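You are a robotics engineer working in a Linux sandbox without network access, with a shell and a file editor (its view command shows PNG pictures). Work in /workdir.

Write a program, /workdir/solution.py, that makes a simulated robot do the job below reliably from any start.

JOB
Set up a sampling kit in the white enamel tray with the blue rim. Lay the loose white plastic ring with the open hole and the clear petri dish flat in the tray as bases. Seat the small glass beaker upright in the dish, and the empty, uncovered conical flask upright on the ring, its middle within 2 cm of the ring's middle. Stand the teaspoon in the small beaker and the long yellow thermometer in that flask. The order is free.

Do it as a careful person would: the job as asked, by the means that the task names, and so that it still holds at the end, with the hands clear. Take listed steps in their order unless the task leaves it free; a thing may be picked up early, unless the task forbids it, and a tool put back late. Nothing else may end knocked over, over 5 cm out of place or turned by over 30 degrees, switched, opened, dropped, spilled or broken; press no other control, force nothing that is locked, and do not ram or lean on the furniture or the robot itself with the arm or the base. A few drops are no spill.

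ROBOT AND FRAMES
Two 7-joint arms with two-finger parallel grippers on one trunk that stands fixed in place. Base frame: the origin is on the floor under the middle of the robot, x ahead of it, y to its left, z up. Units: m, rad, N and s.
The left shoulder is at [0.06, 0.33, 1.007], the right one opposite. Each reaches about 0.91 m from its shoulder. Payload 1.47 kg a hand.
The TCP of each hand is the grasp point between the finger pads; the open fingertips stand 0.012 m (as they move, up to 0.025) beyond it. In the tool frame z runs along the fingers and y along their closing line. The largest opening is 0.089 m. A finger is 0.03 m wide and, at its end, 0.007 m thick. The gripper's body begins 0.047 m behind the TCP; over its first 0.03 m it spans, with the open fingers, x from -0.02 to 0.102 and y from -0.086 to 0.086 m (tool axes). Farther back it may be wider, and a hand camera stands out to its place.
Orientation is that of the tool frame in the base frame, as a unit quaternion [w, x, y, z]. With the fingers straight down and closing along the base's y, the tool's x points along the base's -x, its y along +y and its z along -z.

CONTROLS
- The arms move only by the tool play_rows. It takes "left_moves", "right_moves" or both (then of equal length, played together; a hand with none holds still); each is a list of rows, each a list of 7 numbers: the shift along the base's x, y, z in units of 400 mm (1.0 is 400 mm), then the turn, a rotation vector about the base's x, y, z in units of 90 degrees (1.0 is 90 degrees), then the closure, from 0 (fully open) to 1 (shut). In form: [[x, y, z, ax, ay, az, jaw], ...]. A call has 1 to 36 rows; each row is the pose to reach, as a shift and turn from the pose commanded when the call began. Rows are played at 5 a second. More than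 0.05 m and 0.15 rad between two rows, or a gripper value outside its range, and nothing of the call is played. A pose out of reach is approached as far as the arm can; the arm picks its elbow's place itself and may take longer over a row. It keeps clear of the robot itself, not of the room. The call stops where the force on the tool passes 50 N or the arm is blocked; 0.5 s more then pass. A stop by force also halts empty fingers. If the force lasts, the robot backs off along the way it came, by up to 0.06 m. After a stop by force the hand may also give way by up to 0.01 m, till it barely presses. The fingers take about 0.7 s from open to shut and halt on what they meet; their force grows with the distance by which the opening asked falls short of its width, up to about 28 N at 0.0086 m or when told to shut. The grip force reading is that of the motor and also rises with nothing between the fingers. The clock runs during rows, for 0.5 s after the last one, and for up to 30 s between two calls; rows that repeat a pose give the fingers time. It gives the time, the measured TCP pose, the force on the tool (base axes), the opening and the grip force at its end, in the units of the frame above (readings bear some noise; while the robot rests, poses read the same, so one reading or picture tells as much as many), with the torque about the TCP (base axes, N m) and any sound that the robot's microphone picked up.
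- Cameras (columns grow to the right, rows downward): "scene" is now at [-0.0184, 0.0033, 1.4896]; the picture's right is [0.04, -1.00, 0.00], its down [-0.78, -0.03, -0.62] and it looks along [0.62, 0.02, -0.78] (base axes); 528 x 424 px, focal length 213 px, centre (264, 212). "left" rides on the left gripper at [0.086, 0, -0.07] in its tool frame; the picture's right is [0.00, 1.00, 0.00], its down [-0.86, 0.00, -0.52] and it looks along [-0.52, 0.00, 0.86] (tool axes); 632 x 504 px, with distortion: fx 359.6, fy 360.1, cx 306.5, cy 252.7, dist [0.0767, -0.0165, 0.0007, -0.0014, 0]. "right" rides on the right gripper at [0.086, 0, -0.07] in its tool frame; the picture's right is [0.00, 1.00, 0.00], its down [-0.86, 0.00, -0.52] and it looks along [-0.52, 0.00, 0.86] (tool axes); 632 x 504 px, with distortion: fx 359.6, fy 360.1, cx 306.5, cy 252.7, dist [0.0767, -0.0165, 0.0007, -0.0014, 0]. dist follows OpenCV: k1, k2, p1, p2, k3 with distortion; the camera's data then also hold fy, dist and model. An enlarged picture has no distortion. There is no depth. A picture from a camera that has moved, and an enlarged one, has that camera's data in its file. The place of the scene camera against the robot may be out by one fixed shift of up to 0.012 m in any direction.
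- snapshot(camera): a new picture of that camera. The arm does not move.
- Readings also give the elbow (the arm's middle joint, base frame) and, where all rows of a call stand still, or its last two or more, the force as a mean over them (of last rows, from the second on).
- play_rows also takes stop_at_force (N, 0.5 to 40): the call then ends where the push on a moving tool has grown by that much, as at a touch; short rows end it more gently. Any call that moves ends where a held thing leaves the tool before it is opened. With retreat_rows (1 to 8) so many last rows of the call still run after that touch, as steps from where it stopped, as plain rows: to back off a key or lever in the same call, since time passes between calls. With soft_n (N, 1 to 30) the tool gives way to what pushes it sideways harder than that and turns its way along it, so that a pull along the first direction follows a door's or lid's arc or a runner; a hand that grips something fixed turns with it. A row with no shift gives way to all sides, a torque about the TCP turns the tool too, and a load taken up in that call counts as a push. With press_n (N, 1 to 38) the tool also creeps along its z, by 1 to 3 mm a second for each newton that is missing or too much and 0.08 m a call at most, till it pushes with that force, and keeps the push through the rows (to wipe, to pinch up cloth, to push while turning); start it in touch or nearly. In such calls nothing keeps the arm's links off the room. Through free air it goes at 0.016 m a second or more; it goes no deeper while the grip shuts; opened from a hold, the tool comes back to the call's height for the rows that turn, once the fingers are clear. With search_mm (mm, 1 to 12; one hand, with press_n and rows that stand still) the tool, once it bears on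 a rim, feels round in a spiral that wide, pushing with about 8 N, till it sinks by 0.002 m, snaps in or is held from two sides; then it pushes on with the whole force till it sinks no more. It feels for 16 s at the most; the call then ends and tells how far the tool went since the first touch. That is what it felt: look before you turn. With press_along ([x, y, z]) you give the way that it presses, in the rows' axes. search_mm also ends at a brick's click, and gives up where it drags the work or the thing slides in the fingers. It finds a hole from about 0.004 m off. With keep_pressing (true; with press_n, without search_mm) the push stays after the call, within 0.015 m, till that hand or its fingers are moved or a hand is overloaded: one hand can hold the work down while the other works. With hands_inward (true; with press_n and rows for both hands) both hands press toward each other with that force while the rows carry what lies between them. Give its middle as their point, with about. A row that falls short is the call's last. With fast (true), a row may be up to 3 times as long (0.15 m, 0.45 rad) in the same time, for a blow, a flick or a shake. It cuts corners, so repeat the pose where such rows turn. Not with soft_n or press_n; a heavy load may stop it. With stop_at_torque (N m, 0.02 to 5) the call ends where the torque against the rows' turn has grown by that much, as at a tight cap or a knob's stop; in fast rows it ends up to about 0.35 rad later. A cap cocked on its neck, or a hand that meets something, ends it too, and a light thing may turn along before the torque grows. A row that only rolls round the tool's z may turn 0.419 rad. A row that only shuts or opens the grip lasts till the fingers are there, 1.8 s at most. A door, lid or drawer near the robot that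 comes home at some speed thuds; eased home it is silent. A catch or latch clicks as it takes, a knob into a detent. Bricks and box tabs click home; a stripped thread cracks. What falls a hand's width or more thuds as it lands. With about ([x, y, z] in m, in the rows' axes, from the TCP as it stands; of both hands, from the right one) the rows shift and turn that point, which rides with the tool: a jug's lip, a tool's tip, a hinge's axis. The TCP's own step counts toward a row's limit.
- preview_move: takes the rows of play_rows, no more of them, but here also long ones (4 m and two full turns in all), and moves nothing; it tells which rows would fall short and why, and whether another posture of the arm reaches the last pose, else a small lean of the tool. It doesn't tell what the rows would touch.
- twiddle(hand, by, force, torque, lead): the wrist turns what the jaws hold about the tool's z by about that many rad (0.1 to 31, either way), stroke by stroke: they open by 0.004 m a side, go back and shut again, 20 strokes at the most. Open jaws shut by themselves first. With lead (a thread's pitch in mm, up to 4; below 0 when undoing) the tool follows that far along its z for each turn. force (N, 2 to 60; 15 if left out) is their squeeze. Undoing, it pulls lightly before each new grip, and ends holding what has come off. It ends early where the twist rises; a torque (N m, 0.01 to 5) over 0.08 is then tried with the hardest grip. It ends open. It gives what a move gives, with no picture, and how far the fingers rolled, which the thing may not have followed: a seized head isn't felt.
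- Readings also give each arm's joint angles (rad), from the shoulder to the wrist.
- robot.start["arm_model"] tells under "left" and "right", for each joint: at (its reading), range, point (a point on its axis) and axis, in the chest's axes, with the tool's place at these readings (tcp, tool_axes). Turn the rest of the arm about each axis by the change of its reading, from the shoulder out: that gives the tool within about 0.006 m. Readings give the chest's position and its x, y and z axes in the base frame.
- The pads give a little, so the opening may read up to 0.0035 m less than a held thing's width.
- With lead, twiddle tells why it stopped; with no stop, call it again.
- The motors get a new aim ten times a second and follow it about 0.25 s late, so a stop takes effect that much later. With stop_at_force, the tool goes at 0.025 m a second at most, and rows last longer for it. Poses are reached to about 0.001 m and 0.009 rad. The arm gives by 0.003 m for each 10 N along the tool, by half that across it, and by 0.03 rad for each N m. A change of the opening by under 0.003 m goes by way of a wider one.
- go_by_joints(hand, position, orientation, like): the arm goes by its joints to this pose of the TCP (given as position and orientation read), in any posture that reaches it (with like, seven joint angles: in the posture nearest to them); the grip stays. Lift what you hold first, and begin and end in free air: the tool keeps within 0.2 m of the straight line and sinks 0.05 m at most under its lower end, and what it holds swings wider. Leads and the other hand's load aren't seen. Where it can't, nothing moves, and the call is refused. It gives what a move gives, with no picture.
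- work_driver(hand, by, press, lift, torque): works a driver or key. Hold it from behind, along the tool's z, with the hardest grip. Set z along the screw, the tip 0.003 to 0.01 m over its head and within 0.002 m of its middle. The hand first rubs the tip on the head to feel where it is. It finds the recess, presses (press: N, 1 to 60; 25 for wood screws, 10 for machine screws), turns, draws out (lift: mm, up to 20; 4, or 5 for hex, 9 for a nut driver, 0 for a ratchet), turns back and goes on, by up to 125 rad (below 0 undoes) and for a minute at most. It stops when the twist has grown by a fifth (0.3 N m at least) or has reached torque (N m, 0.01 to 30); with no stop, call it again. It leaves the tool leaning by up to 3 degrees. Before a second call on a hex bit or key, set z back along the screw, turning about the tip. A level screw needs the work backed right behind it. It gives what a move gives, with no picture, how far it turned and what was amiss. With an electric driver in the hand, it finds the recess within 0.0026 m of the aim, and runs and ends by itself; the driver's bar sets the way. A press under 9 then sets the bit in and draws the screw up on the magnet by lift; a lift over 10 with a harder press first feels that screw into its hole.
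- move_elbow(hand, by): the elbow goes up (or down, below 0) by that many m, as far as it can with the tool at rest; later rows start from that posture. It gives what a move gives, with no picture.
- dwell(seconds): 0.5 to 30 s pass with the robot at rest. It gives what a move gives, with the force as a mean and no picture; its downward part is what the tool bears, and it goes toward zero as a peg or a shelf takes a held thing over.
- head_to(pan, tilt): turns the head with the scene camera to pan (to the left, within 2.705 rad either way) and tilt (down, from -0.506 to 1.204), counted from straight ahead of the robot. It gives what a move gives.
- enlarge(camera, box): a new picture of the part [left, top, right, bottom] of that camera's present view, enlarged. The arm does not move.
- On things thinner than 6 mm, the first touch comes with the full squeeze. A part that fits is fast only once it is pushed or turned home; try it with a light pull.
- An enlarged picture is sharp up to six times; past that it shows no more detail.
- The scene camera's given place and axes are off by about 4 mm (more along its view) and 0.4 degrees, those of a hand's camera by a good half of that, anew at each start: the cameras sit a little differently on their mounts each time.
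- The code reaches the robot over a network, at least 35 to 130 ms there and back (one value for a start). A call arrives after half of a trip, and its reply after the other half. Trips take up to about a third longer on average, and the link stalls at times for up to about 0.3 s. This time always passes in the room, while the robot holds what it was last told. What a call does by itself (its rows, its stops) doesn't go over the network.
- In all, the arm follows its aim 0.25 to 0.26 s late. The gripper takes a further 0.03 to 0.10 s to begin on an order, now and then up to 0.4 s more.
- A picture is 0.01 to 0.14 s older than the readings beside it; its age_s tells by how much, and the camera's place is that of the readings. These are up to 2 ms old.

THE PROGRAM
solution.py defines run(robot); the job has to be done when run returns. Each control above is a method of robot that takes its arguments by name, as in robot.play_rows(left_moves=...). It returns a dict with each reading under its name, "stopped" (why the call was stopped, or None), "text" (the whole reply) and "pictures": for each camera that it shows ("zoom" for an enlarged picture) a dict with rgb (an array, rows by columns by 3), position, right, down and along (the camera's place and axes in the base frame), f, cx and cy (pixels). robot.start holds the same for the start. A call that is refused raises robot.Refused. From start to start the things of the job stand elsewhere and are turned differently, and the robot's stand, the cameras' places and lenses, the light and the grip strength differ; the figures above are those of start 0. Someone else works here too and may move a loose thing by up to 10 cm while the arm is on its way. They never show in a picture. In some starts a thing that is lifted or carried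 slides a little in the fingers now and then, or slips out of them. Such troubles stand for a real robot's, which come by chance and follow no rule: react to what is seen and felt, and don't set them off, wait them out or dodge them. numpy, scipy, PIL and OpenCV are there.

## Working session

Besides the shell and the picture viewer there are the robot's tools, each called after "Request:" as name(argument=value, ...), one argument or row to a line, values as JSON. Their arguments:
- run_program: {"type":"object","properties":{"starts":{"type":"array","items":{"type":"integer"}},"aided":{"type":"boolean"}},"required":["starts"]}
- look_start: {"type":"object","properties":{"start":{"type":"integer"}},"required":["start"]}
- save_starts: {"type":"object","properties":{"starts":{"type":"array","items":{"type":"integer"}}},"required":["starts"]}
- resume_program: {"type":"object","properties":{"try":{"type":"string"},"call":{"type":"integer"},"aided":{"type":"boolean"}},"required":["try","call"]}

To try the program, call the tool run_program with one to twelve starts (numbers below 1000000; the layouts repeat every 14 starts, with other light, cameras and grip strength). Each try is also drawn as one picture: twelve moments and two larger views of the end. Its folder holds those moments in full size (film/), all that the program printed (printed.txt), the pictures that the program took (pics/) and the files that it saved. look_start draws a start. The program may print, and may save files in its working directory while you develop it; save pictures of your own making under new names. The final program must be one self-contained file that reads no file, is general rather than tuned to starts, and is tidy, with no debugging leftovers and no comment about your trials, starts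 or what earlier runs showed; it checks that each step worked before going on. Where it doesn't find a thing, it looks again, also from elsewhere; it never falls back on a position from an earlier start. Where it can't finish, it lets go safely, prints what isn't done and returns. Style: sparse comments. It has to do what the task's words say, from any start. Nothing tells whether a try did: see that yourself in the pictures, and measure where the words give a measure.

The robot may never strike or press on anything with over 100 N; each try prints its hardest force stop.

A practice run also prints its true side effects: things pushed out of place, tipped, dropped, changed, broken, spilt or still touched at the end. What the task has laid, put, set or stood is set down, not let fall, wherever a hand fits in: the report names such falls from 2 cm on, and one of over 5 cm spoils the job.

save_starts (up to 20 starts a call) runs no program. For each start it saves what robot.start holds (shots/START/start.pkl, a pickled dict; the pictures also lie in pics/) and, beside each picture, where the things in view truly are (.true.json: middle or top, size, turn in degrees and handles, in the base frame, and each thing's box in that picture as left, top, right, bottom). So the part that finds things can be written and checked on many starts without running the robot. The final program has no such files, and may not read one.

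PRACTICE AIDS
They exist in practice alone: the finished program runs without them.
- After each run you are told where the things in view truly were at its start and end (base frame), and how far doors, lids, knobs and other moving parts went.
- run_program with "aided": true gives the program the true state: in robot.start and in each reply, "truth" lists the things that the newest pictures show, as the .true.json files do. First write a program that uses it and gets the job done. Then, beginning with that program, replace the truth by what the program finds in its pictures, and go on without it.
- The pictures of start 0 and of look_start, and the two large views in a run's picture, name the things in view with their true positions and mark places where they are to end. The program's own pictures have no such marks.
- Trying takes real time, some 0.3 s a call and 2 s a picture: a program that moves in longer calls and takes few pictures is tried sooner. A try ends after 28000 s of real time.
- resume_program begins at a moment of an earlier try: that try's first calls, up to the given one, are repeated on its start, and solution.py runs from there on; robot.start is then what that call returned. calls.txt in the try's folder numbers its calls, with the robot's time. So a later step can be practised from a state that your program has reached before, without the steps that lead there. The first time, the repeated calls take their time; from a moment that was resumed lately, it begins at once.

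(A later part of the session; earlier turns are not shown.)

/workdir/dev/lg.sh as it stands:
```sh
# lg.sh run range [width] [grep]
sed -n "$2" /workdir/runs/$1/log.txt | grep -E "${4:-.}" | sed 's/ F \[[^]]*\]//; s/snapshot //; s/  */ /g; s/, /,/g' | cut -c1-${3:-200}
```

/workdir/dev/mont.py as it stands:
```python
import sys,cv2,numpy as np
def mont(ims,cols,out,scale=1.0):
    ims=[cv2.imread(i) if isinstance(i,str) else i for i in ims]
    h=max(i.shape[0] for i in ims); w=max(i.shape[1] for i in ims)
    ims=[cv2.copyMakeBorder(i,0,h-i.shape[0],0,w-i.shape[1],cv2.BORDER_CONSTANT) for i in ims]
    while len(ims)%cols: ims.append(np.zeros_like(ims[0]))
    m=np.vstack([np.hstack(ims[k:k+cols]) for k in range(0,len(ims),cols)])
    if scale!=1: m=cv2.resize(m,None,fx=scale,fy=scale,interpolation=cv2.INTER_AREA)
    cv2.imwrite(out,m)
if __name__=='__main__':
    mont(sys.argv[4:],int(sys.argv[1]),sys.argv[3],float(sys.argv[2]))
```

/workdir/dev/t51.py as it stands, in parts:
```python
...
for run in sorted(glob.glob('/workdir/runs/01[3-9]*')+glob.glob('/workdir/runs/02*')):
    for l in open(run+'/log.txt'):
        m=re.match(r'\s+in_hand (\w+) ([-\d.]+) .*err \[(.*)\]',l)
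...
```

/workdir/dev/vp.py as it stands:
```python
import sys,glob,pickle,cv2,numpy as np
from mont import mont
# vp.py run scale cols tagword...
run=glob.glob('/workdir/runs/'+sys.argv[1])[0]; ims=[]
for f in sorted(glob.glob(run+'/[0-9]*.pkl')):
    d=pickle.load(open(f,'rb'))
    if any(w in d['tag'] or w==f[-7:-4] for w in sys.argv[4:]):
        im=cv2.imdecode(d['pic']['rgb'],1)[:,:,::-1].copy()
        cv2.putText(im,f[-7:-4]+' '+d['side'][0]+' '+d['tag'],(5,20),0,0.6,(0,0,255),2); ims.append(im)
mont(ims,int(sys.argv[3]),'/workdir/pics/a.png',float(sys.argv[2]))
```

```bash
cd /workdir/dev; cat p3_see.py
```

```text
# A stroke is a run of model points with their directions, and the mark it leaves in a picture:
# a "line" or "spot" of that width, an "edge", or the "end" of a line.
Stroke = namedtuple("Stroke", "points along tint mark width faint weight")
Fit = namedtuple("Fit", "score thing")
# Derivatives are kept as whole numbers of so many steps a unit.
FINE = 10000


class View:
    """One picture, free of distortion, with its camera."""

    def __init__(self, picture, fault=(0, 0, 0, 0)):
        rgb = picture["rgb"]
        self.focal = np.array([picture["f"], picture.get("fy", picture["f"])])
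        self.centre = np.array([picture["cx"], picture["cy"]])
        self.open = np.pad(np.ones(np.array(rgb.shape[:2]) - 6, np.uint8), 3)
        if "dist" in picture:
            lens = np.eye(3)
            lens[[0, 1], [0, 1]], lens[:2, 2] = self.focal, self.centre
            maps = cv2.initUndistortRectifyMap(lens, np.array(picture["dist"], float), None, lens,
                                               rgb.shape[1::-1], cv2.CV_32FC1)
            rgb = cv2.remap(rgb, *maps, cv2.INTER_CUBIC, borderMode=cv2.BORDER_REPLICATE)
            self.open &= cv2.remap(self.open, *maps, cv2.INTER_NEAREST)
        self.rgb = rgb
        axes = np.column_stack([picture[k] for k in ("right", "down", "along")])
        self.eye = np.array(picture["position"]) + axes @ fault[:3]
        self.axes = axes @ turn(fault[3] * UP)
        self.layers = {}

    def pixels(self, points):
        x, y, depth = self.axes.T @ points.reshape(-1, 3).T - (self.eye @ self.axes)[:, None]
        depth = np.maximum(depth, 1e-3)
        pixels = np.column_stack([c + f * v / depth for c, f, v in zip(self.centre, self.focal, (x, y))])
        return pixels.reshape(*points.shape[:-1], 2), depth.reshape(points.shape[:-1])

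    def hide(self, points):
        pixels, depth = self.pixels(points)
        if depth.min() > 0.005:
            hull = cv2.convexHull(pixels.astype(np.int32))
            cv2.fillConvexPoly(self.open, hull, 0)
            cv2.polylines(self.open, [hull], True, 0, 7)

    def shows(self, point):
        pixel, depth = self.pixels(point)
        return depth > 0.03 and (pixel > 0).all() and (pixel < self.open.shape[::-1]).all()

    def without(self, draw):
        """A copy in which the lines of a drawing are hidden."""
        view = copy(self)
        view.open = self.open.copy()
        for stroke in draw(self.eye):
            for pixel, depth in zip(*self.pixels(stroke.points[0])):
                if depth > 0.03:
                    cv2.circle(view.open, pixel.round().astype(int).tolist(),
                               int(0.002 * self.focal[0] / depth) + 1, 0, -1)
        return view

    def tinted(self, tint):
        rgb = self.rgb.astype(np.float32)
        bright = rgb[rgb.sum(-1) >= np.percentile(rgb.sum(-1), 60)]
        r, g, b = np.moveaxis(rgb / np.median(bright, axis=0) + 0.12, -1, 0)
        dark, blue = -np.log((r + g + b) / 3), np.log(b / np.maximum(r, g))
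        if tint == "dark":
            return dark
        if tint == "metal":
            coloured = cv2.dilate(np.log(np.max([r, g, b], 0) / np.min([r, g, b], 0)), np.ones((3, 3)))
            return np.clip(dark, 0, 0.7) * np.clip(2 - coloured / 0.15, 0, 1)
        if tint == "red":
            return np.log(r / g) - np.maximum(np.log(g / b), 0)
        if tint == "yellow":
            return np.log(np.minimum(r, g) / b)
        return blue

    def layer(self, tint, level):
        """First and second derivatives of a tint at one of ten scales, and by how much they are shrunk."""
        shrunk = 2 ** max((level - 1) // 2, 0)
        if (tint, level) not in self.layers:
            if tint not in self.layers:
                self.layers[tint] = self.tinted(tint)
            image, sigma = self.layers[tint], 2 ** (level / 2) / shrunk
            if tint == "metal":
                glint = cv2.getStructuringElement(cv2.MORPH_ELLIPSE, (int(0.6 * sigma * shrunk) * 2 + 3,) * 2)
                image = cv2.morphologyEx(image, cv2.MORPH_CLOSE, glint)
            image = cv2.resize(image, None, fx=1 / shrunk, fy=1 / shrunk, interpolation=cv2.INTER_AREA)
            image = cv2.GaussianBlur(image, (0, 0), sigma)
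            orders = ((1, 0), (0, 1), (2, 0), (1, 1), (0, 2))
            self.layers[tint, level] = np.dstack([
                cv2.Sobel(image, cv2.CV_32F, i, j, scale=FINE * sigma ** (i + j) / (8 if i + j == 1 else 4))
                for i, j in orders]).astype(np.int16)
        return self.layers[tint, level], shrunk

    def derivatives(self, tint, pixels, widths):
        """The derivatives at these pixels, each at the scale that suits its mark's width."""
        levels = np.clip(np.round(2 * np.log2(widths / 2)), 0, 9).astype(int)
        found = np.zeros((len(pixels), 5), np.float32)
        for level in np.flatnonzero(np.bincount(levels)):
            chosen, (layer, shrunk) = np.flatnonzero(levels == level), self.layer(tint, level)
            for part in np.array_split(chosen, len(chosen) // 30000 + 1):
                at = (pixels[None, part].astype(np.float32) + 0.5) / np.float32(shrunk) - 0.5
                found[part] = cv2.remap(layer, at, None, cv2.INTER_LINEAR, borderMode=cv2.BORDER_REPLICATE)[0]
        return found.T / FINE

    def evidence(self, stroke, blur=0.0):
        """Per point, how clearly its mark shows (-1 to 1), and whether it is in sight."""
        pixels, depth = self.pixels(stroke.points)
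        x, y = (np.clip(pixels[..., i], 0, self.open.shape[1 - i] - 1).astype(int) for i in (0, 1))
        seen = (self.open[y, x] > 0) & (depth > 0.03)
        ahead = (stroke.points + 1e-3 * stroke.along)[seen]
        pixels, widths = pixels[seen], (np.maximum(stroke.width, blur) * self.focal[0] / depth)[seen]
        run = (self.pixels(ahead)[0] - pixels).T
        tx, ty = run / (np.sqrt(run[0] ** 2 + run[1] ** 2) + 1e-9)
        gx, gy, gxx, gxy, gyy = self.derivatives(stroke.tint, pixels, widths)
        bend_along = gxx * tx ** 2 + 2 * gxy * tx * ty + gyy * ty ** 2
        bend_across = gxx + gyy - bend_along
        slope_along, slope_across = gx * tx + gy * ty, gy * tx - gx * ty
        if stroke.mark == "line":
            value = -bend_across - np.abs(bend_along) - 0.3 * np.abs(slope_across)
        elif stroke.mark == "spot":
            value = -2 * np.maximum(bend_across, bend_along)
        elif stroke.mark == "end":
            value = -slope_along - np.abs(slope_across)
        else:
            value = (np.hypot(slope_across, 0.7 * bend_across)
                     - np.hypot(slope_along, 0.7 * bend_along))
        clarity = np.zeros(seen.shape)
        clarity[seen] = np.maximum(value / (np.abs(value) + stroke.faint), -0.4)
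        return clarity, seen * stroke.weight


def match(views, draw, blur=0.0):
    """How well the strokes drawn for each guess agree with the views; hidden parts count less."""
    total, sight = 0.0, 0.0
    for view in views:
        shown, whole = 0.0, 0.0
        for stroke in draw(view.eye):
            value, seen = view.evidence(stroke, blur)
            total, shown = total + (value * seen).mean(-1), shown + seen.mean(-1)
            whole = whole + np.broadcast_to(stroke.weight, seen.shape).mean(-1)
        sight = sight + np.sqrt(shown * whole) + 0.2 * whole
    return 1.2 * total / (sight + 1e-9)


def match_many(views, draw, guesses, blur=0.0):
    """Matches the drawings of many guesses, a thousand at a time."""
    return np.concatenate([match(views, draw(*(part[i:i + 1000] for part in guesses)), blur)
                           for i in range(0, len(guesses[0]), 1000)])


def climb(rate, size, rounds=7):
    """The best rated guess of so many numbers, each about 1 at most, by ever tighter sampling."""
    random = np.random.default_rng(0)
    best, middle, shape, count = np.zeros(size), np.zeros(size), np.eye(size), 24 * size
    for _ in range(rounds):
        guesses = random.multivariate_normal(middle, shape, count)
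        guesses[0] = best
        rating = rate(guesses)
        elite = guesses[np.argsort(-rating)[:count // 6]]
        best, middle = elite[0], elite[:3].mean(0)
        shape = 0.75 * (elite - middle).T @ (elite - middle) / len(elite) + 0.2 * shape
    return best, rating.max()


def peaks(points, rating, count, spacing):
    """The numbers of the best rated points that keep their distance from each other."""
    chosen = []
    for i in np.argsort(-rating)[:3000]:
        if len(chosen) < count and all(np.abs(points[i] - points[k]).max() > spacing for k in chosen):
            chosen.append(i)
    return chosen


def patch(centre, half, step):
    x, y = (np.arange(c - h, c + h + 1e-9, step) for c, h in zip(centre, np.broadcast_to(half, 2)))
    return np.stack(np.meshgrid(x, y, [0.0]), -1).reshape(-1, 3)


def directions(leans, step):
    """Directions all round at so many degrees from upright, about a step of degrees apart."""
    return np.array([np.sin(t) * heading(yaw) + np.cos(t) * UP for t in np.radians(leans)
                     for yaw in np.linspace(0, 360, int(360 / step * np.sin(t)) + 1, endpoint=False)])


# Round things: circles (radius, height, mark, width, faint, weight), then the wall's profile.
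CIRCLES = {
    "ring": [(0.027, 0.0128, "edge", 0.001, 0.02, 1.3), (0.042, 0.0128, "edge", 0.001, 0.01, 0.8),
             (0.0548, 0.01, "edge", 0.001, 0.01, 0.8), (0.068, 0.0055, "edge", 0.001, 0.01, 1.0)],
    "dish": [(0.0434, 0.0135, "edge", 0.001, 0.03, 1.0), (0.0433, 0.013, "line", 0.002, 0.02, 0.4),
             (0.0433, 0.001, "edge", 0.001, 0.01, 0.4)],
    "beaker": [(0.038, 0.0955, "edge", 0.001, 0.03, 1.3), (0.0368, 0.095, "line", 0.002, 0.02, 0.3)],
    "flask": [(0.0162, 0.1425, "line", 0.002, 0.04, 0.5), (0.0165, 0.1425, "edge", 0.001, 0.04, 0.6),
              (0.0415, 0.009, "edge", 0.001, 0.01, 0.5)],
    "large beaker": [(0.067, 0.003, "edge", 0.002, 0.01, 1.0),
                     (0.071, 0.198, "edge", 0.002, 0.02, 0.5)],
}
NEAR_HALVES = {"beaker": [(0.035, 0.004, "edge", 0.001, 0.01, 0.7)]}
# These dark circles show only where the glass stands on something.
FOOTPRINTS = {"dish": [(0.0354, 0.001, "line", 0.0025, 0.04, 0.5)],
              "flask": [(0.0305, 0.001, "line", 0.0018, 0.04, 0.6)]}
WALLS = {
    "beaker": [(0.0345, 0.01), (0.035, 0.088)],
    "flask": [(0.0412, 0.02), (0.0178, 0.104), (0.0168, 0.138)],
    "large beaker": [(0.068, 0.01), (0.068, 0.19)],
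}


def draw_round(name, feet, axes, lifted, count):
    circles = CIRCLES[name] + ([] if lifted else FOOTPRINTS.get(name, []))

    def draw(eye):
        toward = eye - feet
        rise = (toward * axes).sum(-1, keepdims=True)
        toward = toward - rise * axes
        reach = np.linalg.norm(toward, axis=-1, keepdims=True) + 1e-9
        first = (toward / reach)[:, None]
        second = np.cross(axes[:, None], first)
        angles = np.linspace(0, 2 * np.pi, count, endpoint=False)[:, None]
        out = np.cos(angles) * first + np.sin(angles) * second
        along = np.cos(angles) * second - np.sin(angles) * first
        near = np.cos(angles[:, 0]) > -0.1
        strokes = [Stroke((feet + height * axes)[:, None] + radius * out, along, "dark", *looks)
                   for radius, height, *looks in circles]
        strokes += [Stroke((feet + height * axes)[:, None] + radius * out[:, near], along[:, near], "dark", *looks)
                    for radius, height, *looks in NEAR_HALVES.get(name, [])]
        wall = WALLS.get(name, [])
        for (r0, h0), (r1, h1) in zip(wall, wall[1:]):
            slope = (r1 - r0) / (h1 - h0)
            cosine = ((r0 + slope * (rise - h0)) / reach)[:, None]
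            sides = np.tile([1, -1], count // 5)[:, None]
            parts = np.repeat(np.linspace(0, 1, count // 5), 2)[:, None]
            out = np.clip(cosine, -1, 1) * first + sides * np.sqrt(np.maximum(1 - cosine ** 2, 0)) * second
            points = feet[:, None] + (h0 + parts * (h1 - h0)) * axes[:, None] + (r0 + parts * (r1 - r0)) * out
            weight = (np.abs(cosine[..., 0]) < 0.9) * min(8 * (h1 - h0), 0.7)
            strokes.append(Stroke(points, axes[:, None] + slope * out, "dark", "edge", 0.001, 0.01, weight))
        return strokes
    return draw


# Long things: runs along the axis (from, to, points, tint, mark, width, faint, weight).
RUNS = {
    "thermometer": [(0.007, 0.007, 1, "red", "spot", 0.006, 0.1, 1.0),
                    (0.28, 0.28, 1, "yellow", "spot", 0.009, 0.1, 1.0),
                    (0.11, 0.265, 16, "yellow", "line", 0.005, 0.015, 0.7),
                    (0.02, 0.09, 8, "red", "line", 0.002, 0.015, 0.4)],
    "eyewash": [(0.02, 0.035, 2, "red", "line", 0.028, 0.1, 0.6),
                (0.11, 0.16, 5, "red", "line", 0.03, 0.1, 1.0),
                (0.055, 0.085, 3, "dark", "line", 0.028, 0.2, 0.6)],
    "eyewash lever": [(0.125, 0.155, 4, "red", "line", 0.012, 0.1, 1.0)],
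}


def draw_long(feet, axes, runs):
    strokes = [Stroke(feet[:, None] + np.linspace(low, high, count)[:, None] * axes[:, None],
                      axes[:, None], *looks) for low, high, count, *looks in runs]
    return lambda eye: strokes


def draw_spoon(feet, axes, face):
    """The bowl's rim and its dark middle, then the handle that slopes back from it."""
    side = unit(np.cross(face, axes) + 1e-9)
    frames = np.stack([axes, side, np.cross(axes, side)], axis=1)
    angles = np.linspace(0.5, 2 * np.pi - 0.5, 14)
    rim = np.column_stack([0.026 + 0.026 * np.cos(angles), 0.014 * np.sin(angles), np.full(14, 0.004)])
    rim_runs = unit(np.gradient(rim, axis=0))
    handle = np.linspace((0.06, 0, 0.007), (0.13, 0, -0.0035), 14)
    slope = unit(handle[-1:] - handle[:1]) @ frames

    def draw(eye):
        facing = np.abs((unit(eye - feet) * frames[:, 2]).sum(-1, keepdims=True))
        bowl = feet + (0.038 - 0.011 * facing) * axes
        end = feet[:, None] + np.array([[0.14, 0, -0.003]]) @ frames
        return [Stroke(feet[:, None] + rim @ frames, rim_runs @ frames, "dark", "edge", 0.002, 0.04, 0.5),
                Stroke(bowl[:, None], slope, "metal", "spot", 0.012 + 0.012 * facing, 0.15, 0.5),
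                Stroke(feet[:, None] + handle @ frames, slope, "metal", "line", 0.002 + 0.005 * facing, 0.08, 1.2),
                Stroke(end, slope, "metal", "end", 0.006, 0.1, 0.3 * facing)]
    return draw


def drawing(name, feet, axes, face=UP, lifted=False, count=40):
    feet, axes = np.broadcast_arrays(feet, axes)
    if name == "spoon":
        return draw_spoon(feet, axes, face)
    if name in RUNS:
        return draw_long(feet, axes, RUNS[name])
    return draw_round(name, feet, axes, lifted, count)


def draw_tray(places, turns, tints=("blue",)):
    """The blue rim, for guesses of the tray's place and turn."""
    inner, radius = np.r_[TRAY_HALF - TRAY_CORNER, 0], TRAY_CORNER - 0.0018
    points, along = [], []
    for side in range(0, 360, 90):
        out, run = heading(side), heading(side + 90)
        for angle in side + np.array([20, 45, 70]):
            points.append(inner * (out + run) + radius * heading(angle))
            along.append(heading(angle + 90))
        for part in np.linspace(-1, 1, 12):
            points.append(inner * (out + part * run) + radius * out)
            along.append(run)
    spin = Rotation.from_rotvec(np.outer(turns, UP)).as_matrix().transpose(0, 2, 1)
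    points = places[:, None] + np.array(points) @ spin + UP * (TRAY_HEIGHT - 0.0025)
    strokes = [Stroke(points, np.array(along) @ spin, tint, "line", 0.003, 0.05, 1.0) for tint in tints]
    return lambda eye: strokes


def finger_strokes(pose, opening):
    """The outline of the fingers' ends as the hand's own camera sees it."""
    edges = np.array([[[-13.7, 0, -24], [-13.7, 0, -6]], [[-10.5, 0, -1.3], [11.5, 0, -1.3]],
                      [[16.5, 2.8, -2.5], [16.5, 5.5, -2.5]], [[16.5, 6.8, -4], [16.5, 6.8, -18]]])
    edges = edges / 1000 + [0, opening / 2, fingertip(opening)]
    edges = np.vstack([edges, edges * [1, -1, 1]]) @ pose.R.T + pose.p
    runs = edges[:, 1] - edges[:, 0]
    points = edges[:, 0] + np.linspace(0, 1, 8)[:, None, None] * runs
    return [Stroke(points.reshape(1, -1, 3), np.tile(unit(runs), (8, 1)), "dark", "edge", 0.0005, 0.5, 1)]


def camera_fault(view, strokes, doubt, roll=0.0):
    """The shift in its own axes and the roll of a camera that put known strokes where they show."""
    def rate(steps):
        faults = (fault + spread * steps)[:, None]
        moved = [stroke._replace(points=stroke.points - faults[..., :3] @ view.axes.T
                                 - faults[..., 3:] * np.cross(view.axes[:, 2], stroke.points - view.eye))
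                 for stroke in strokes]
        return match([view], lambda eye: moved, blur)

    fault = np.zeros(4)
    for shift, blur in ((doubt, 1.4 * doubt), (doubt / 3, doubt / 2), (doubt / 8, 0.0)):
        spread = np.array([shift, shift, shift, roll])
        fault = fault + spread * climb(rate, 4, 10)[0]
    return fault


def find_tray(views, heights):
    def rate(guesses, blur):
        return match_many(views, draw_tray, (guesses[:, :3], guesses[:, 3]), blur)

    places = patch((0.55, 0.15), (0.14, 0.3), 0.02)
    guesses = np.vstack([np.column_stack([places + height * UP, np.full(len(places), angle)])
                         for height, angle in product(heights, np.radians(np.arange(-90, 90, 10)))])
    fits = []
    for guess in guesses[peaks(guesses, rate(guesses, 0.03), 5, 0.04)]:
        for blur, spread in ((0.025, 0.015), (0.01, 0.005), (0.0, 0.0015)):
            spread = spread * np.array([1, 1, 1, 5])
            step, score = climb(lambda steps: rate(guess + spread * steps, blur), 4)
            guess = guess + spread * step
        fits.append((score, Pose(guess[:3], turn(guess[3] * UP))))
    return max(fits, key=lambda fit: fit[0])


def find_screen(views, tray):
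    """The low screen to the right of the work place, by its dark top edge."""
    lines = patch((tray.p[1] - 0.55, 0), (0.3, 0.3), 0.003)
    along = np.column_stack([np.cos(lines[:, 1]), np.sin(lines[:, 1]), lines[:, 2]])
    middles = tray.p * [1, 0, 1] + np.outer(lines[:, 0], [0, 1, 0]) + [0.08, 0, SCREEN_HEIGHT]
    edge = partial(draw_long, runs=[(-0.14, 0.16, 20, "dark", "line", 0.012, 0.2, 1)])
    best = np.argmax(match_many(views, edge, (middles, along)))
    return Pose(middles[best] + [0, 0.004, 0], turn(lines[best, 1] * UP))


def freedom(shifts=(), turns=()):
    """The ways in which a pose may be off, as rows of a shift and a turn."""
    return np.array([[*shift, 0, 0, 0] for shift in shifts] + [[0, 0, 0, *spin] for spin in turns])


def displaced(thing, pivot, motions):
    spin = Rotation.from_rotvec(motions[:, 3:])
    return pivot + spin.apply(thing.foot - pivot) + motions[:, :3], spin.apply(thing.axis)


def refine(name, views, thing, ways, lifted=False):
    """The best fit of a thing near a pose."""
    def rate(steps):
        return match(views, drawing(name, *displaced(thing, pivot, steps @ ways), thing.face, lifted))

    pivot = middle_of(name, thing)
    step, score = climb(rate, len(ways), 4 + len(ways))
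    feet, axes = displaced(thing, pivot, step[None] @ ways)
    return Fit(score, Thing(feet[0], axes[0], thing.face))


def search(name, views, feet, axes, ways, face=UP, lifted=False):
    """The best fit of a thing, starting from the most promising of many poses."""
    def rate(chosen, count):
        draw = partial(drawing, name, face=face, lifted=lifted, count=count)
        return match_many(views, draw, (feet[chosen], axes[chosen]), blur)

    feet, axes = np.broadcast_arrays(feet, axes)
    chosen, blur = np.arange(len(feet)), 0.003 if name in CIRCLES else 0.005
    if not len(chosen):
        return Fit(0.0, None)
    if len(chosen) > 2000 and name in CIRCLES:
        chosen = np.argsort(-rate(chosen, 12))[:1500]
    ends = np.hstack([feet, feet + BODY[name][-1][1] * axes])[chosen]
    spacing = 0.01 if len(chosen) > 100 else 0.003
    return best_of(refine(name, views, Thing(feet[i], axes[i], face), ways, lifted)
                   for i in chosen[peaks(ends, rate(chosen, 40), 4, spacing)])


def best_of(fits):
    return max(fits, key=lambda fit: fit.score, default=Fit(0.0, None))
```

```bash
cd /workdir/dev; python vp.py 021_start64 0.9 3 127 129 132 134 136 118
```

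```text
(no output)
```

View /workdir/pics/a.png

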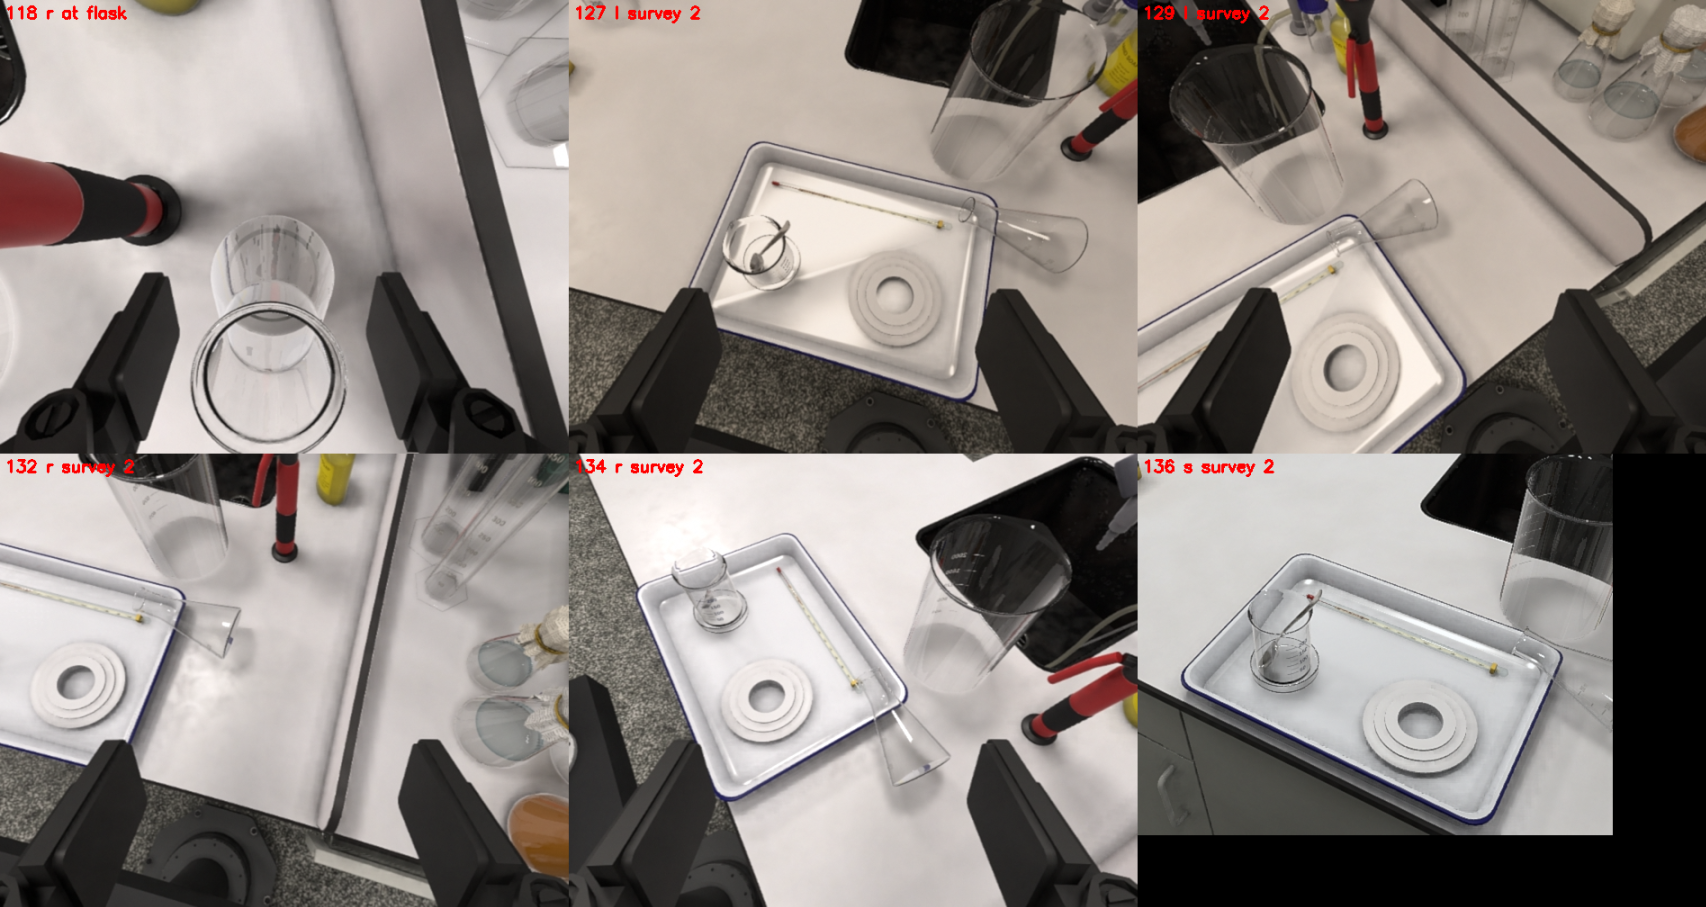

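```bash
cd /workdir/dev; grep -H -B1 -E "TROUBLE.*slip" ../runs/0*/log.txt | grep -v "^--" | sed 's/ F \[[^]]*\]//; s/  */ /g; s/, /,/g; s#../runs/##; s#/log.txt##' | cut -c1-220
```

```text
009_start2- in_hand spoon 0.11 [0.449 0.082 0.918] lean 93 err [2,-1,0] 0.7s
009_start2:TROUBLE the spoon has slipped
009_start3-23 81.9 l 18 [0.584,0.1066,0.9395] open 0.0 STOP row 8 (left hand): the held thing left the tool ['dish [0.611,0.04,0.857] y-64 t0 z0.85']
009_start3:TROUBLE a thing slipped out of the left hand
009_start3- in_hand spoon 0.10 [0.505 0.179 0.923] lean 91 err [7,1,6] 0.8s
009_start3:TROUBLE the spoon has slipped
010_start3-22 80.2 l 18 [0.5635,0.1772,0.9375] open 0.0 STOP row 11 (left hand): the held thing left the tool ['dish [0.594,0.171,0.863] y-84 t3 z0.853','thermometer [0.644,0.311,0.86] y-88 t0 z0.854']
010_start3:TROUBLE a thing slipped out of the left hand
011_start3-45 120.3 l 5 [0.4185,-0.256,0.9793] open 0.0 STOP row 5 (left hand): the held thing left the tool ['beaker [0.415,-0.259,0.898] y-101 t0 z0.85']
011_start3:TROUBLE a thing slipped out of the left hand
012_start3-22 58.5 l 19 [0.6213,-0.0135,0.9356] open 0.0001 STOP row 1 (left hand): the held thing left the tool 
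012_start3:TROUBLE a thing slipped out of the left hand
012_start3-95 292.5 l 25 [0.4901,0.3166,1.0352] open 0.0 STOP row 10 (left hand): the held thing left the tool ['teaspoon [0.512,0.239,0.861] y167 t13 z0.851']
012_start3:TROUBLE a thing slipped out of the left hand
012_start3-126 400.9 l 27 [0.5238,0.2462,0.9832] open 0.0 STOP row 7 (left hand): the held thing left the tool ['teaspoon [0.53,0.301,0.859] y177 t156 z0.84']
012_start3:TROUBLE a thing slipped out of the left hand
012_start3-306 973.5 l 16 [0.5733,-0.0171,0.9325] open 0.0003 STOP row 7 (left hand): the held thing left the tool ['ring [0.566,-0.042,0.856] y74 t0 z0.85']
012_start3:TROUBLE a thing slipped out of the left hand
013_start13-76 191.0 l 28 [0.486,0.2165,1.0327] open 0.0001 STOP row 15 (left hand): the held thing left the tool ['teaspoon [0.509,0.152,0.861] y162 t5 z0.853']
013_start13:TROUBLE a thing slipped out of the left hand
013_start13-125 298.1 l 23 [0.526,0.1962,0.9836] open 0.0002 STOP row 6 (left hand): the held thing left the tool ['teaspoon [0.513,0.198,0.861] y160 t18 z0.85']
013_start13:TROUBLE a thing slipped out of the left hand
013_start4-70 179.3 l 27 [0.3907,0.2104,1.0593] open 0.0002 STOP row 14 (left hand): the held thing left the tool ['teaspoon [0.411,0.154,0.861] y157 t13 z0.851']
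013_start4:TROUBLE a thing slipped out of the left hand
013_start5-71 174.0 l 27 [0.5048,0.0958,0.9345] open 0.0 STOP row 1 (left hand): the held thing left the tool ['teaspoon [0.473,0.092,0.861] y-179 t13 z0.851']
013_start5:TROUBLE a thing slipped out of the left hand
014_start10-106 261.0 l 5 [0.3944,-0.0423,0.9311] open 0.0 STOP row 5 (left hand): the held thing left the tool ['ring [0.423,-0.014,0.856] y-180 t0 z0.85']
014_start10:TROUBLE a thing slipped out of the left hand
015_start28-72 183.6 l 25 [0.4278,0.2961,1.0512] open 0.0 STOP row 12 (left hand): the held thing left the tool ['teaspoon [0.457,0.216,0.861] y162 t0 z0.854']
015_start28:TROUBLE a thing slipped out of the left hand
015_start28-95 244.6 l 5 [0.5014,0.1997,0.9125] open 0.0 STOP row 5 (left hand): the held thing left the tool ['teaspoon [0.46,0.229,0.859] y151 t150 z0.838']
015_start28:TROUBLE a thing slipped out of the left hand
016_start30-116 276.4 l 27 [0.463,0.1641,0.9926] open 0.0 STOP row 8 (left hand): the held thing left the tool ['teaspoon [0.454,0.167,0.861] y94 t18 z0.85']
016_start30:TROUBLE a thing slipped out of the left hand
016_start30-147 361.4 l 16 sf [0.4756,0.3057,1.0638] open 0.0 STOP row 13 (left hand): the held thing left the tool ['dish [0.469,0.313,0.861] y-77 t0 z0.854','beaker [0.469,0.313,0.906] y100 t0 z0.858','teaspoon [0.46,0
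016_start30:TROUBLE a thing slipped out of the left hand
016_start41-110 261.7 l 36 sf [0.517,0.3571,0.9784] open 0.0001 STOP row 19 (left hand): the held thing left the tool ['teaspoon [0.526,0.343,0.923] y154 t110 z0.857']
016_start41:TROUBLE a thing slipped out of the left hand
019_start50-78 196.2 l 5 [0.5041,0.2115,0.9077] open 0.0 STOP row 4 (left hand): the held thing left the tool ['teaspoon [0.461,0.205,0.861] y-179 t18 z0.85']
019_start50:TROUBLE a thing slipped out of the left hand
019_start50-101 266.1 l 5 [0.5014,0.2055,0.9028] open 0.0 STOP row 4 (left hand): the held thing left the tool ['teaspoon [0.462,0.192,0.861] y-168 t18 z0.85']
019_start50:TROUBLE a thing slipped out of the left hand
019_start52-109 262.1 l 5 [0.3924,-0.0428,0.931] open 0.0 STOP row 5 (left hand): the held thing left the tool ['ring [0.425,-0.014,0.856] y180 t0 z0.85']
019_start52:TROUBLE a thing slipped out of the left hand
020_start28-73 326.0 l 5 [0.5443,0.1895,0.9339] open 0.0 ['teaspoon [0.555,0.178,0.861] y104 t17 z0.85']
020_start28:TROUBLE the spoon has slipped out
021_start64-121 282.7 r 25 [0.562,0.0309,1.0712] open 0.0 STOP row 14 (right hand): the held thing left the tool ['flask [0.565,0.049,0.903] y-36 t80 z0.84']
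021_start64:TROUBLE a thing slipped out of the right hand
```

```bash
cd /workdir/dev; for s in 53 55 59; do echo == $s; sh lg.sh 021_start$s '1,$p' 160 'TROUBLE|plan|lower|askew'; done; echo == 58; sh lg.sh 021_start58 '1,$p' 160 'spoon' | tail -12
```

```text
== 53
 plan dish left yaw -75 tilt 0 n 1 2.1s
 lower dish True yaw -30 above 0.0025 4.1s
 plan beaker left yaw -90 tilt 60 n 1 1.8s
 lower beaker True yaw -90 above 0.0019 14.2s
 plan spoon left yaw 0 tilt 28 n 1 0.5s
 lower spoon True yaw -75 above 0.0047 5.1s
 plan spoon NONE 0.0s
 plan spoon laid NONE 0.2s
TROUBLE no arm can bring the spoon to its place
 plan spoon NONE 0.0s
 plan spoon laid NONE 0.4s
TROUBLE no arm can bring the spoon to its place
 plan ring left yaw -60 tilt 0 n 1 1.9s
 lower ring True yaw -45 above -0.0007 3.5s
 plan flask right yaw -15 tilt 30 n 3 1.5s
 lower flask True yaw 90 above -0.0008 6.0s
 plan thermometer left yaw -91 tilt 0 n 1 1.7s
 lower thermometer True yaw -90 above 0.0026 6.5s
== 55
 plan dish left yaw -15 tilt 0 n 1 0.8s
 lower dish True yaw -60 above 0.0026 4.1s
 plan beaker left yaw -90 tilt 60 n 1 0.9s
 lower beaker True yaw -60 above 0.0022 5.7s
 plan spoon left yaw 1 tilt 28 n 1 0.3s
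 lower spoon True yaw -60 above 0.0025 8.6s
 plan ring right yaw 30 tilt 0 n 3 2.2s
 lower ring True yaw 60 above 0.0020 4.4s
 plan flask right yaw -15 tilt 30 n 1 1.1s
 lower flask True yaw 90 above 0.0011 6.4s
 plan thermometer left yaw -90 tilt 0 n 1 1.3s
 lower thermometer True yaw -75 above 0.0028 8.8s
 askew spoon 0.30 [0.681 0.369 0.864] lean 103 err [155,37,-64] 12.8s
 askew spoon 0.29 [0.681 0.368 0.863] lean 105 err [155,36,-65] 12.5s
== 59
 plan dish left yaw -30 tilt 0 n 1 1.9s
 lower dish True yaw -30 above 0.0008 3.4s
 plan beaker left yaw -90 tilt 60 n 1 1.1s
 lower beaker True yaw -60 above 0.0006 8.0s
 plan spoon left yaw 0 tilt 28 n 1 0.3s
 lower spoon True yaw -60 above 0.0040 5.1s
 plan ring left yaw 0 tilt 0 n 1 1.7s
 lower ring True yaw -45 above 0.0000 4.4s
 plan flask right yaw -15 tilt 30 n 1 0.6s
 lower flask True yaw 90 above -0.0022 9.5s
 plan thermometer left yaw -91 tilt 0 n 1 1.0s
 lower thermometer True yaw -75 above 0.0011 6.5s
TROUBLE the tray is not to be seen
== 58
83 202.6 enlarge scene align spoon 0.018 | 
 in_hand spoon 0.34 [0.481 0.299 0.95 ] lean 14 err [1,-3,2] 0.9s
84 205.4 l 2 [0.4731,0.3127,0.983] open 0.0084 ['teaspoon [0.475,0.298,0.944] y120 t78 z0.874']
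85 209.4 l 36 sf [0.4722,0.3159,0.9704] open 0.0084 STOP row 17 (left hand): touch ['teaspoon [0.474,0.302,0.932] y120 t78 z0.861']
 lower spoon True yaw -75 above 0.0043 4.7s
86 210.8 l 3 [0.4722,0.3159,0.9704] open 0.0179 ['teaspoon [0.477,0.295,0.929] y117 t71 z0.86']
88 213.6 left put spoon | 
89 213.6 enlarge scene put spoon | 
 in_vessel spoon 0.43 [0.479 0.293 0.927] lean 26 err [2,-2,-2] 3.0s
 find spoon 0.19 [0.429 0.383 0.86 ] lean 92 err [-48,88,-69] 1.8s
 find spoon 0.27 [0.628 0.336 0.86 ] lean 92 err [151,41,-69] 1.9s
 in_vessel spoon 0.19 [0.477 0.292 0.928] lean 21 err [0,-3,-1] 6.2s
```

```bash
cd /workdir/dev; n=$(grep -n "lower spoon True" ../runs/021_start53/log.txt | head -1 | cut -d: -f1); sh lg.sh 021_start53 "$n,+75p" 200 '^ |TROUBLE|put|survey' ; echo; echo ==55;  n=$(grep -n "lower thermometer True" ../runs/021_start55/log.txt | head -1 | cut -d: -f1); sh lg.sh 021_start55 "$n,\$p" 200 'spoon|TROUBLE|enlarge'; echo == 59; n=$(grep -n "lower thermometer True" ../runs/021_start59/log.txt | head -1 | cut -d: -f1); sh lg.sh 021_start59 "$n,\$p" 200 'TROUBLE|survey'
```

```text
 lower spoon True yaw -75 above 0.0047 5.1s
96 224.9 left put spoon | 
97 224.9 enlarge scene put spoon | 
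 in_vessel spoon 0.44 [0.431 0.319 0.923] lean 42 err [-7,0,1] 2.9s
 plan spoon NONE 0.0s
 plan spoon laid NONE 0.2s
TROUBLE no arm can bring the spoon to its place
101 237.6 left survey 2 | 
103 240.2 left survey 2 | 
106 246.6 right survey 2 | 
108 249.3 right survey 2 | 
110 253.2 enlarge scene survey 2 | 
111 253.2 enlarge scene survey 2 | 
 find ring 0.53 [ 0.404 -0.059 0.856] lean 0 err [0,1,0] 0.9s
 settle ring True stayed 0.53 err [0,1,0] 0.1s
 find dish 0.31 [0.436 0.327 0.861] lean 0 err [3,0,0] 1.0s
 settle dish True stayed 0.31 err [3,0,0] 0.1s
 find flask 0.26 [ 0.636 -0.186 0.922] lean 0 err [2,0,0] 0.9s
 settle flask True stayed 0.26 err [2,0,0] 0.2s
 find beaker 0.52 [0.437 0.327 0.906] lean 0 err [2,-1,0] 0.8s
 settle beaker True stayed 0.52 err [2,-1,0] 0.1s
 check_beaker lean 0.0 2.0s
 find spoon 0.22 [0.476 0.352 0.861] lean 92 err [38,33,-61] 1.6s
 find spoon 0.23 [ 0.572 -0.254 0.857] lean 92 err [134,-573,-65] 1.5s
 in_vessel spoon 0.29 [0.434 0.33 0.907] lean 37 err [-4,11,-15] 5.9s
 find thermometer 0.42 [0.556 0.219 0.859] lean 90 err [2,-1,0] 1.5s
 settle thermometer True stayed 0.42 err [2,-1,0] 0.1s
 plan spoon NONE 0.0s
 plan spoon laid NONE 0.4s
TROUBLE no arm can bring the spoon to its place
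113 276.5 left survey 3 | 
115 279.1 left survey 3 | 
118 285.5 right survey 3 | 
120 288.0 right survey 3 | 
122 291.9 enlarge scene survey 3 | 
123 291.9 enlarge scene survey 3 | 
 find ring 0.62 [ 0.405 -0.06 0.856] lean 0 err [1,0,0] 0.9s
 settle ring True stayed 0.62 err [1,0,0] 0.2s
 find dish 0.35 [0.436 0.327 0.861] lean 0 err [3,0,0] 0.7s
 settle dish True stayed 0.35 err [3,0,0] 0.1s
 find flask 0.28 [ 0.632 -0.186 0.922] lean 0 err [-2,0,0] 1.0s
 settle flask True stayed 0.27 err [-2,0,0] 0.2s
 find beaker 0.57 [0.437 0.327 0.906] lean 0 err [2,-1,0] 0.7s
 settle beaker True stayed 0.57 err [2,-1,0] 0.1s
 check_beaker lean 0.0 2.0s
 find spoon 0.23 [0.476 0.352 0.861] lean 92 err [38,33,-61] 1.4s
 find spoon 0.23 [ 0.571 -0.255 0.857] lean 92 err [133,-574,-65] 1.5s
 in_vessel spoon 0.28 [0.439 0.323 0.915] lean 39 err [1,4,-7] 5.5s
 find thermometer 0.45 [0.556 0.218 0.859] lean 90 err [2,-2,0] 1.4s
 settle thermometer True stayed 0.44 err [2,-2,0] 0.1s
 plan ring left yaw -60 tilt 0 n 1 1.9s
 find ring 0.70 [ 0.404 -0.061 0.856] lean 0 err [0,-1,0] 0.3s
 settle ring True stayed 0.70 err [0,-1,0] 0.0s
 still_there ring True stayed 0.55 err [0,-1,0] 0.1s

==55
170 381.5 enlarge scene put thermometer | 
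183 406.4 enlarge scene survey 2 | 
184 406.4 enlarge scene survey 2 | 
185 406.4 enlarge scene survey 2 | 
 find spoon 0.19 [0.495 0.421 0.858] lean 92 err [-31,89,-70] 2.2s
 find spoon 0.27 [0.676 0.378 0.858] lean 92 err [150,46,-70] 2.2s
 in_vessel spoon 0.15 [0.491 0.366 0.928] lean 21 err [-35,34,0] 6.3s
 settle spoon False stayed 0.00 0.0s
196 448.9 enlarge scene survey 3 | 
197 448.9 enlarge scene survey 3 | 
198 448.9 enlarge scene survey 3 | 
 find spoon 0.25 [0.675 0.373 0.858] lean 92 err [149,41,-70] 1.9s
 askew spoon 0.30 [0.681 0.369 0.864] lean 103 err [155,37,-64] 12.8s
 in_vessel spoon 0.16 [0.53 0.339 0.922] lean 31 err [4,7,-6] 4.8s
 settle spoon False stayed 0.00 0.0s
209 497.6 enlarge scene survey 4 | 
210 497.6 enlarge scene survey 4 | 
211 497.6 enlarge scene survey 4 | 
 find spoon 0.25 [0.676 0.373 0.858] lean 92 err [150,41,-70] 1.8s
 askew spoon 0.29 [0.681 0.368 0.863] lean 105 err [155,36,-65] 12.5s
 in_vessel spoon 0.17 [0.529 0.338 0.924] lean 31 err [3,6,-4] 5.3s
== 59
172 386.3 left survey 2 | 
174 388.9 left survey 2 | 
177 395.1 right survey 2 | 
179 397.5 right survey 2 | 
TROUBLE the tray is not to be seen
182 405.2 left survey 3 | 
184 407.9 left survey 3 | 
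187 414.4 right survey 3 | 
189 416.8 right survey 3 | 
191 420.7 enlarge scene survey 3 | 
192 420.7 enlarge scene survey 3 | 
193 420.7 enlarge scene survey 3 | 
```

```bash
cd /workdir/runs; ls 019_start50 | grep -v pkl; ls 021_start64 | grep -v pkl; cat 021_start64/printed.txt; tail -3 021_start64/calls.txt | cut -c1-300; ls /workdir; cd /workdir/dev; python vp.py 021_start55 0.9 4 169 170 174 176 179 181 184 185
```

```text
calls.txt
fault.cache
film
film.png
log.txt
pics
printed.txt
solution.py
calls.txt
film
film.png
log.txt
pics
printed.txt
solution.py
Looking again: a thing slipped out of the right hand
Looking again: no arm can bring the flask to its place
Looking again: no arm can bring the flask to its place
Looking again: no arm can bring the flask to its place
Not done: flask, thermometer
calls 198 cpu 562
196 557.6 s play_rows
197 559.3 s enlarge
198 559.4 s enlarge
dev
pics
runs
shots
solution.py
start0
```

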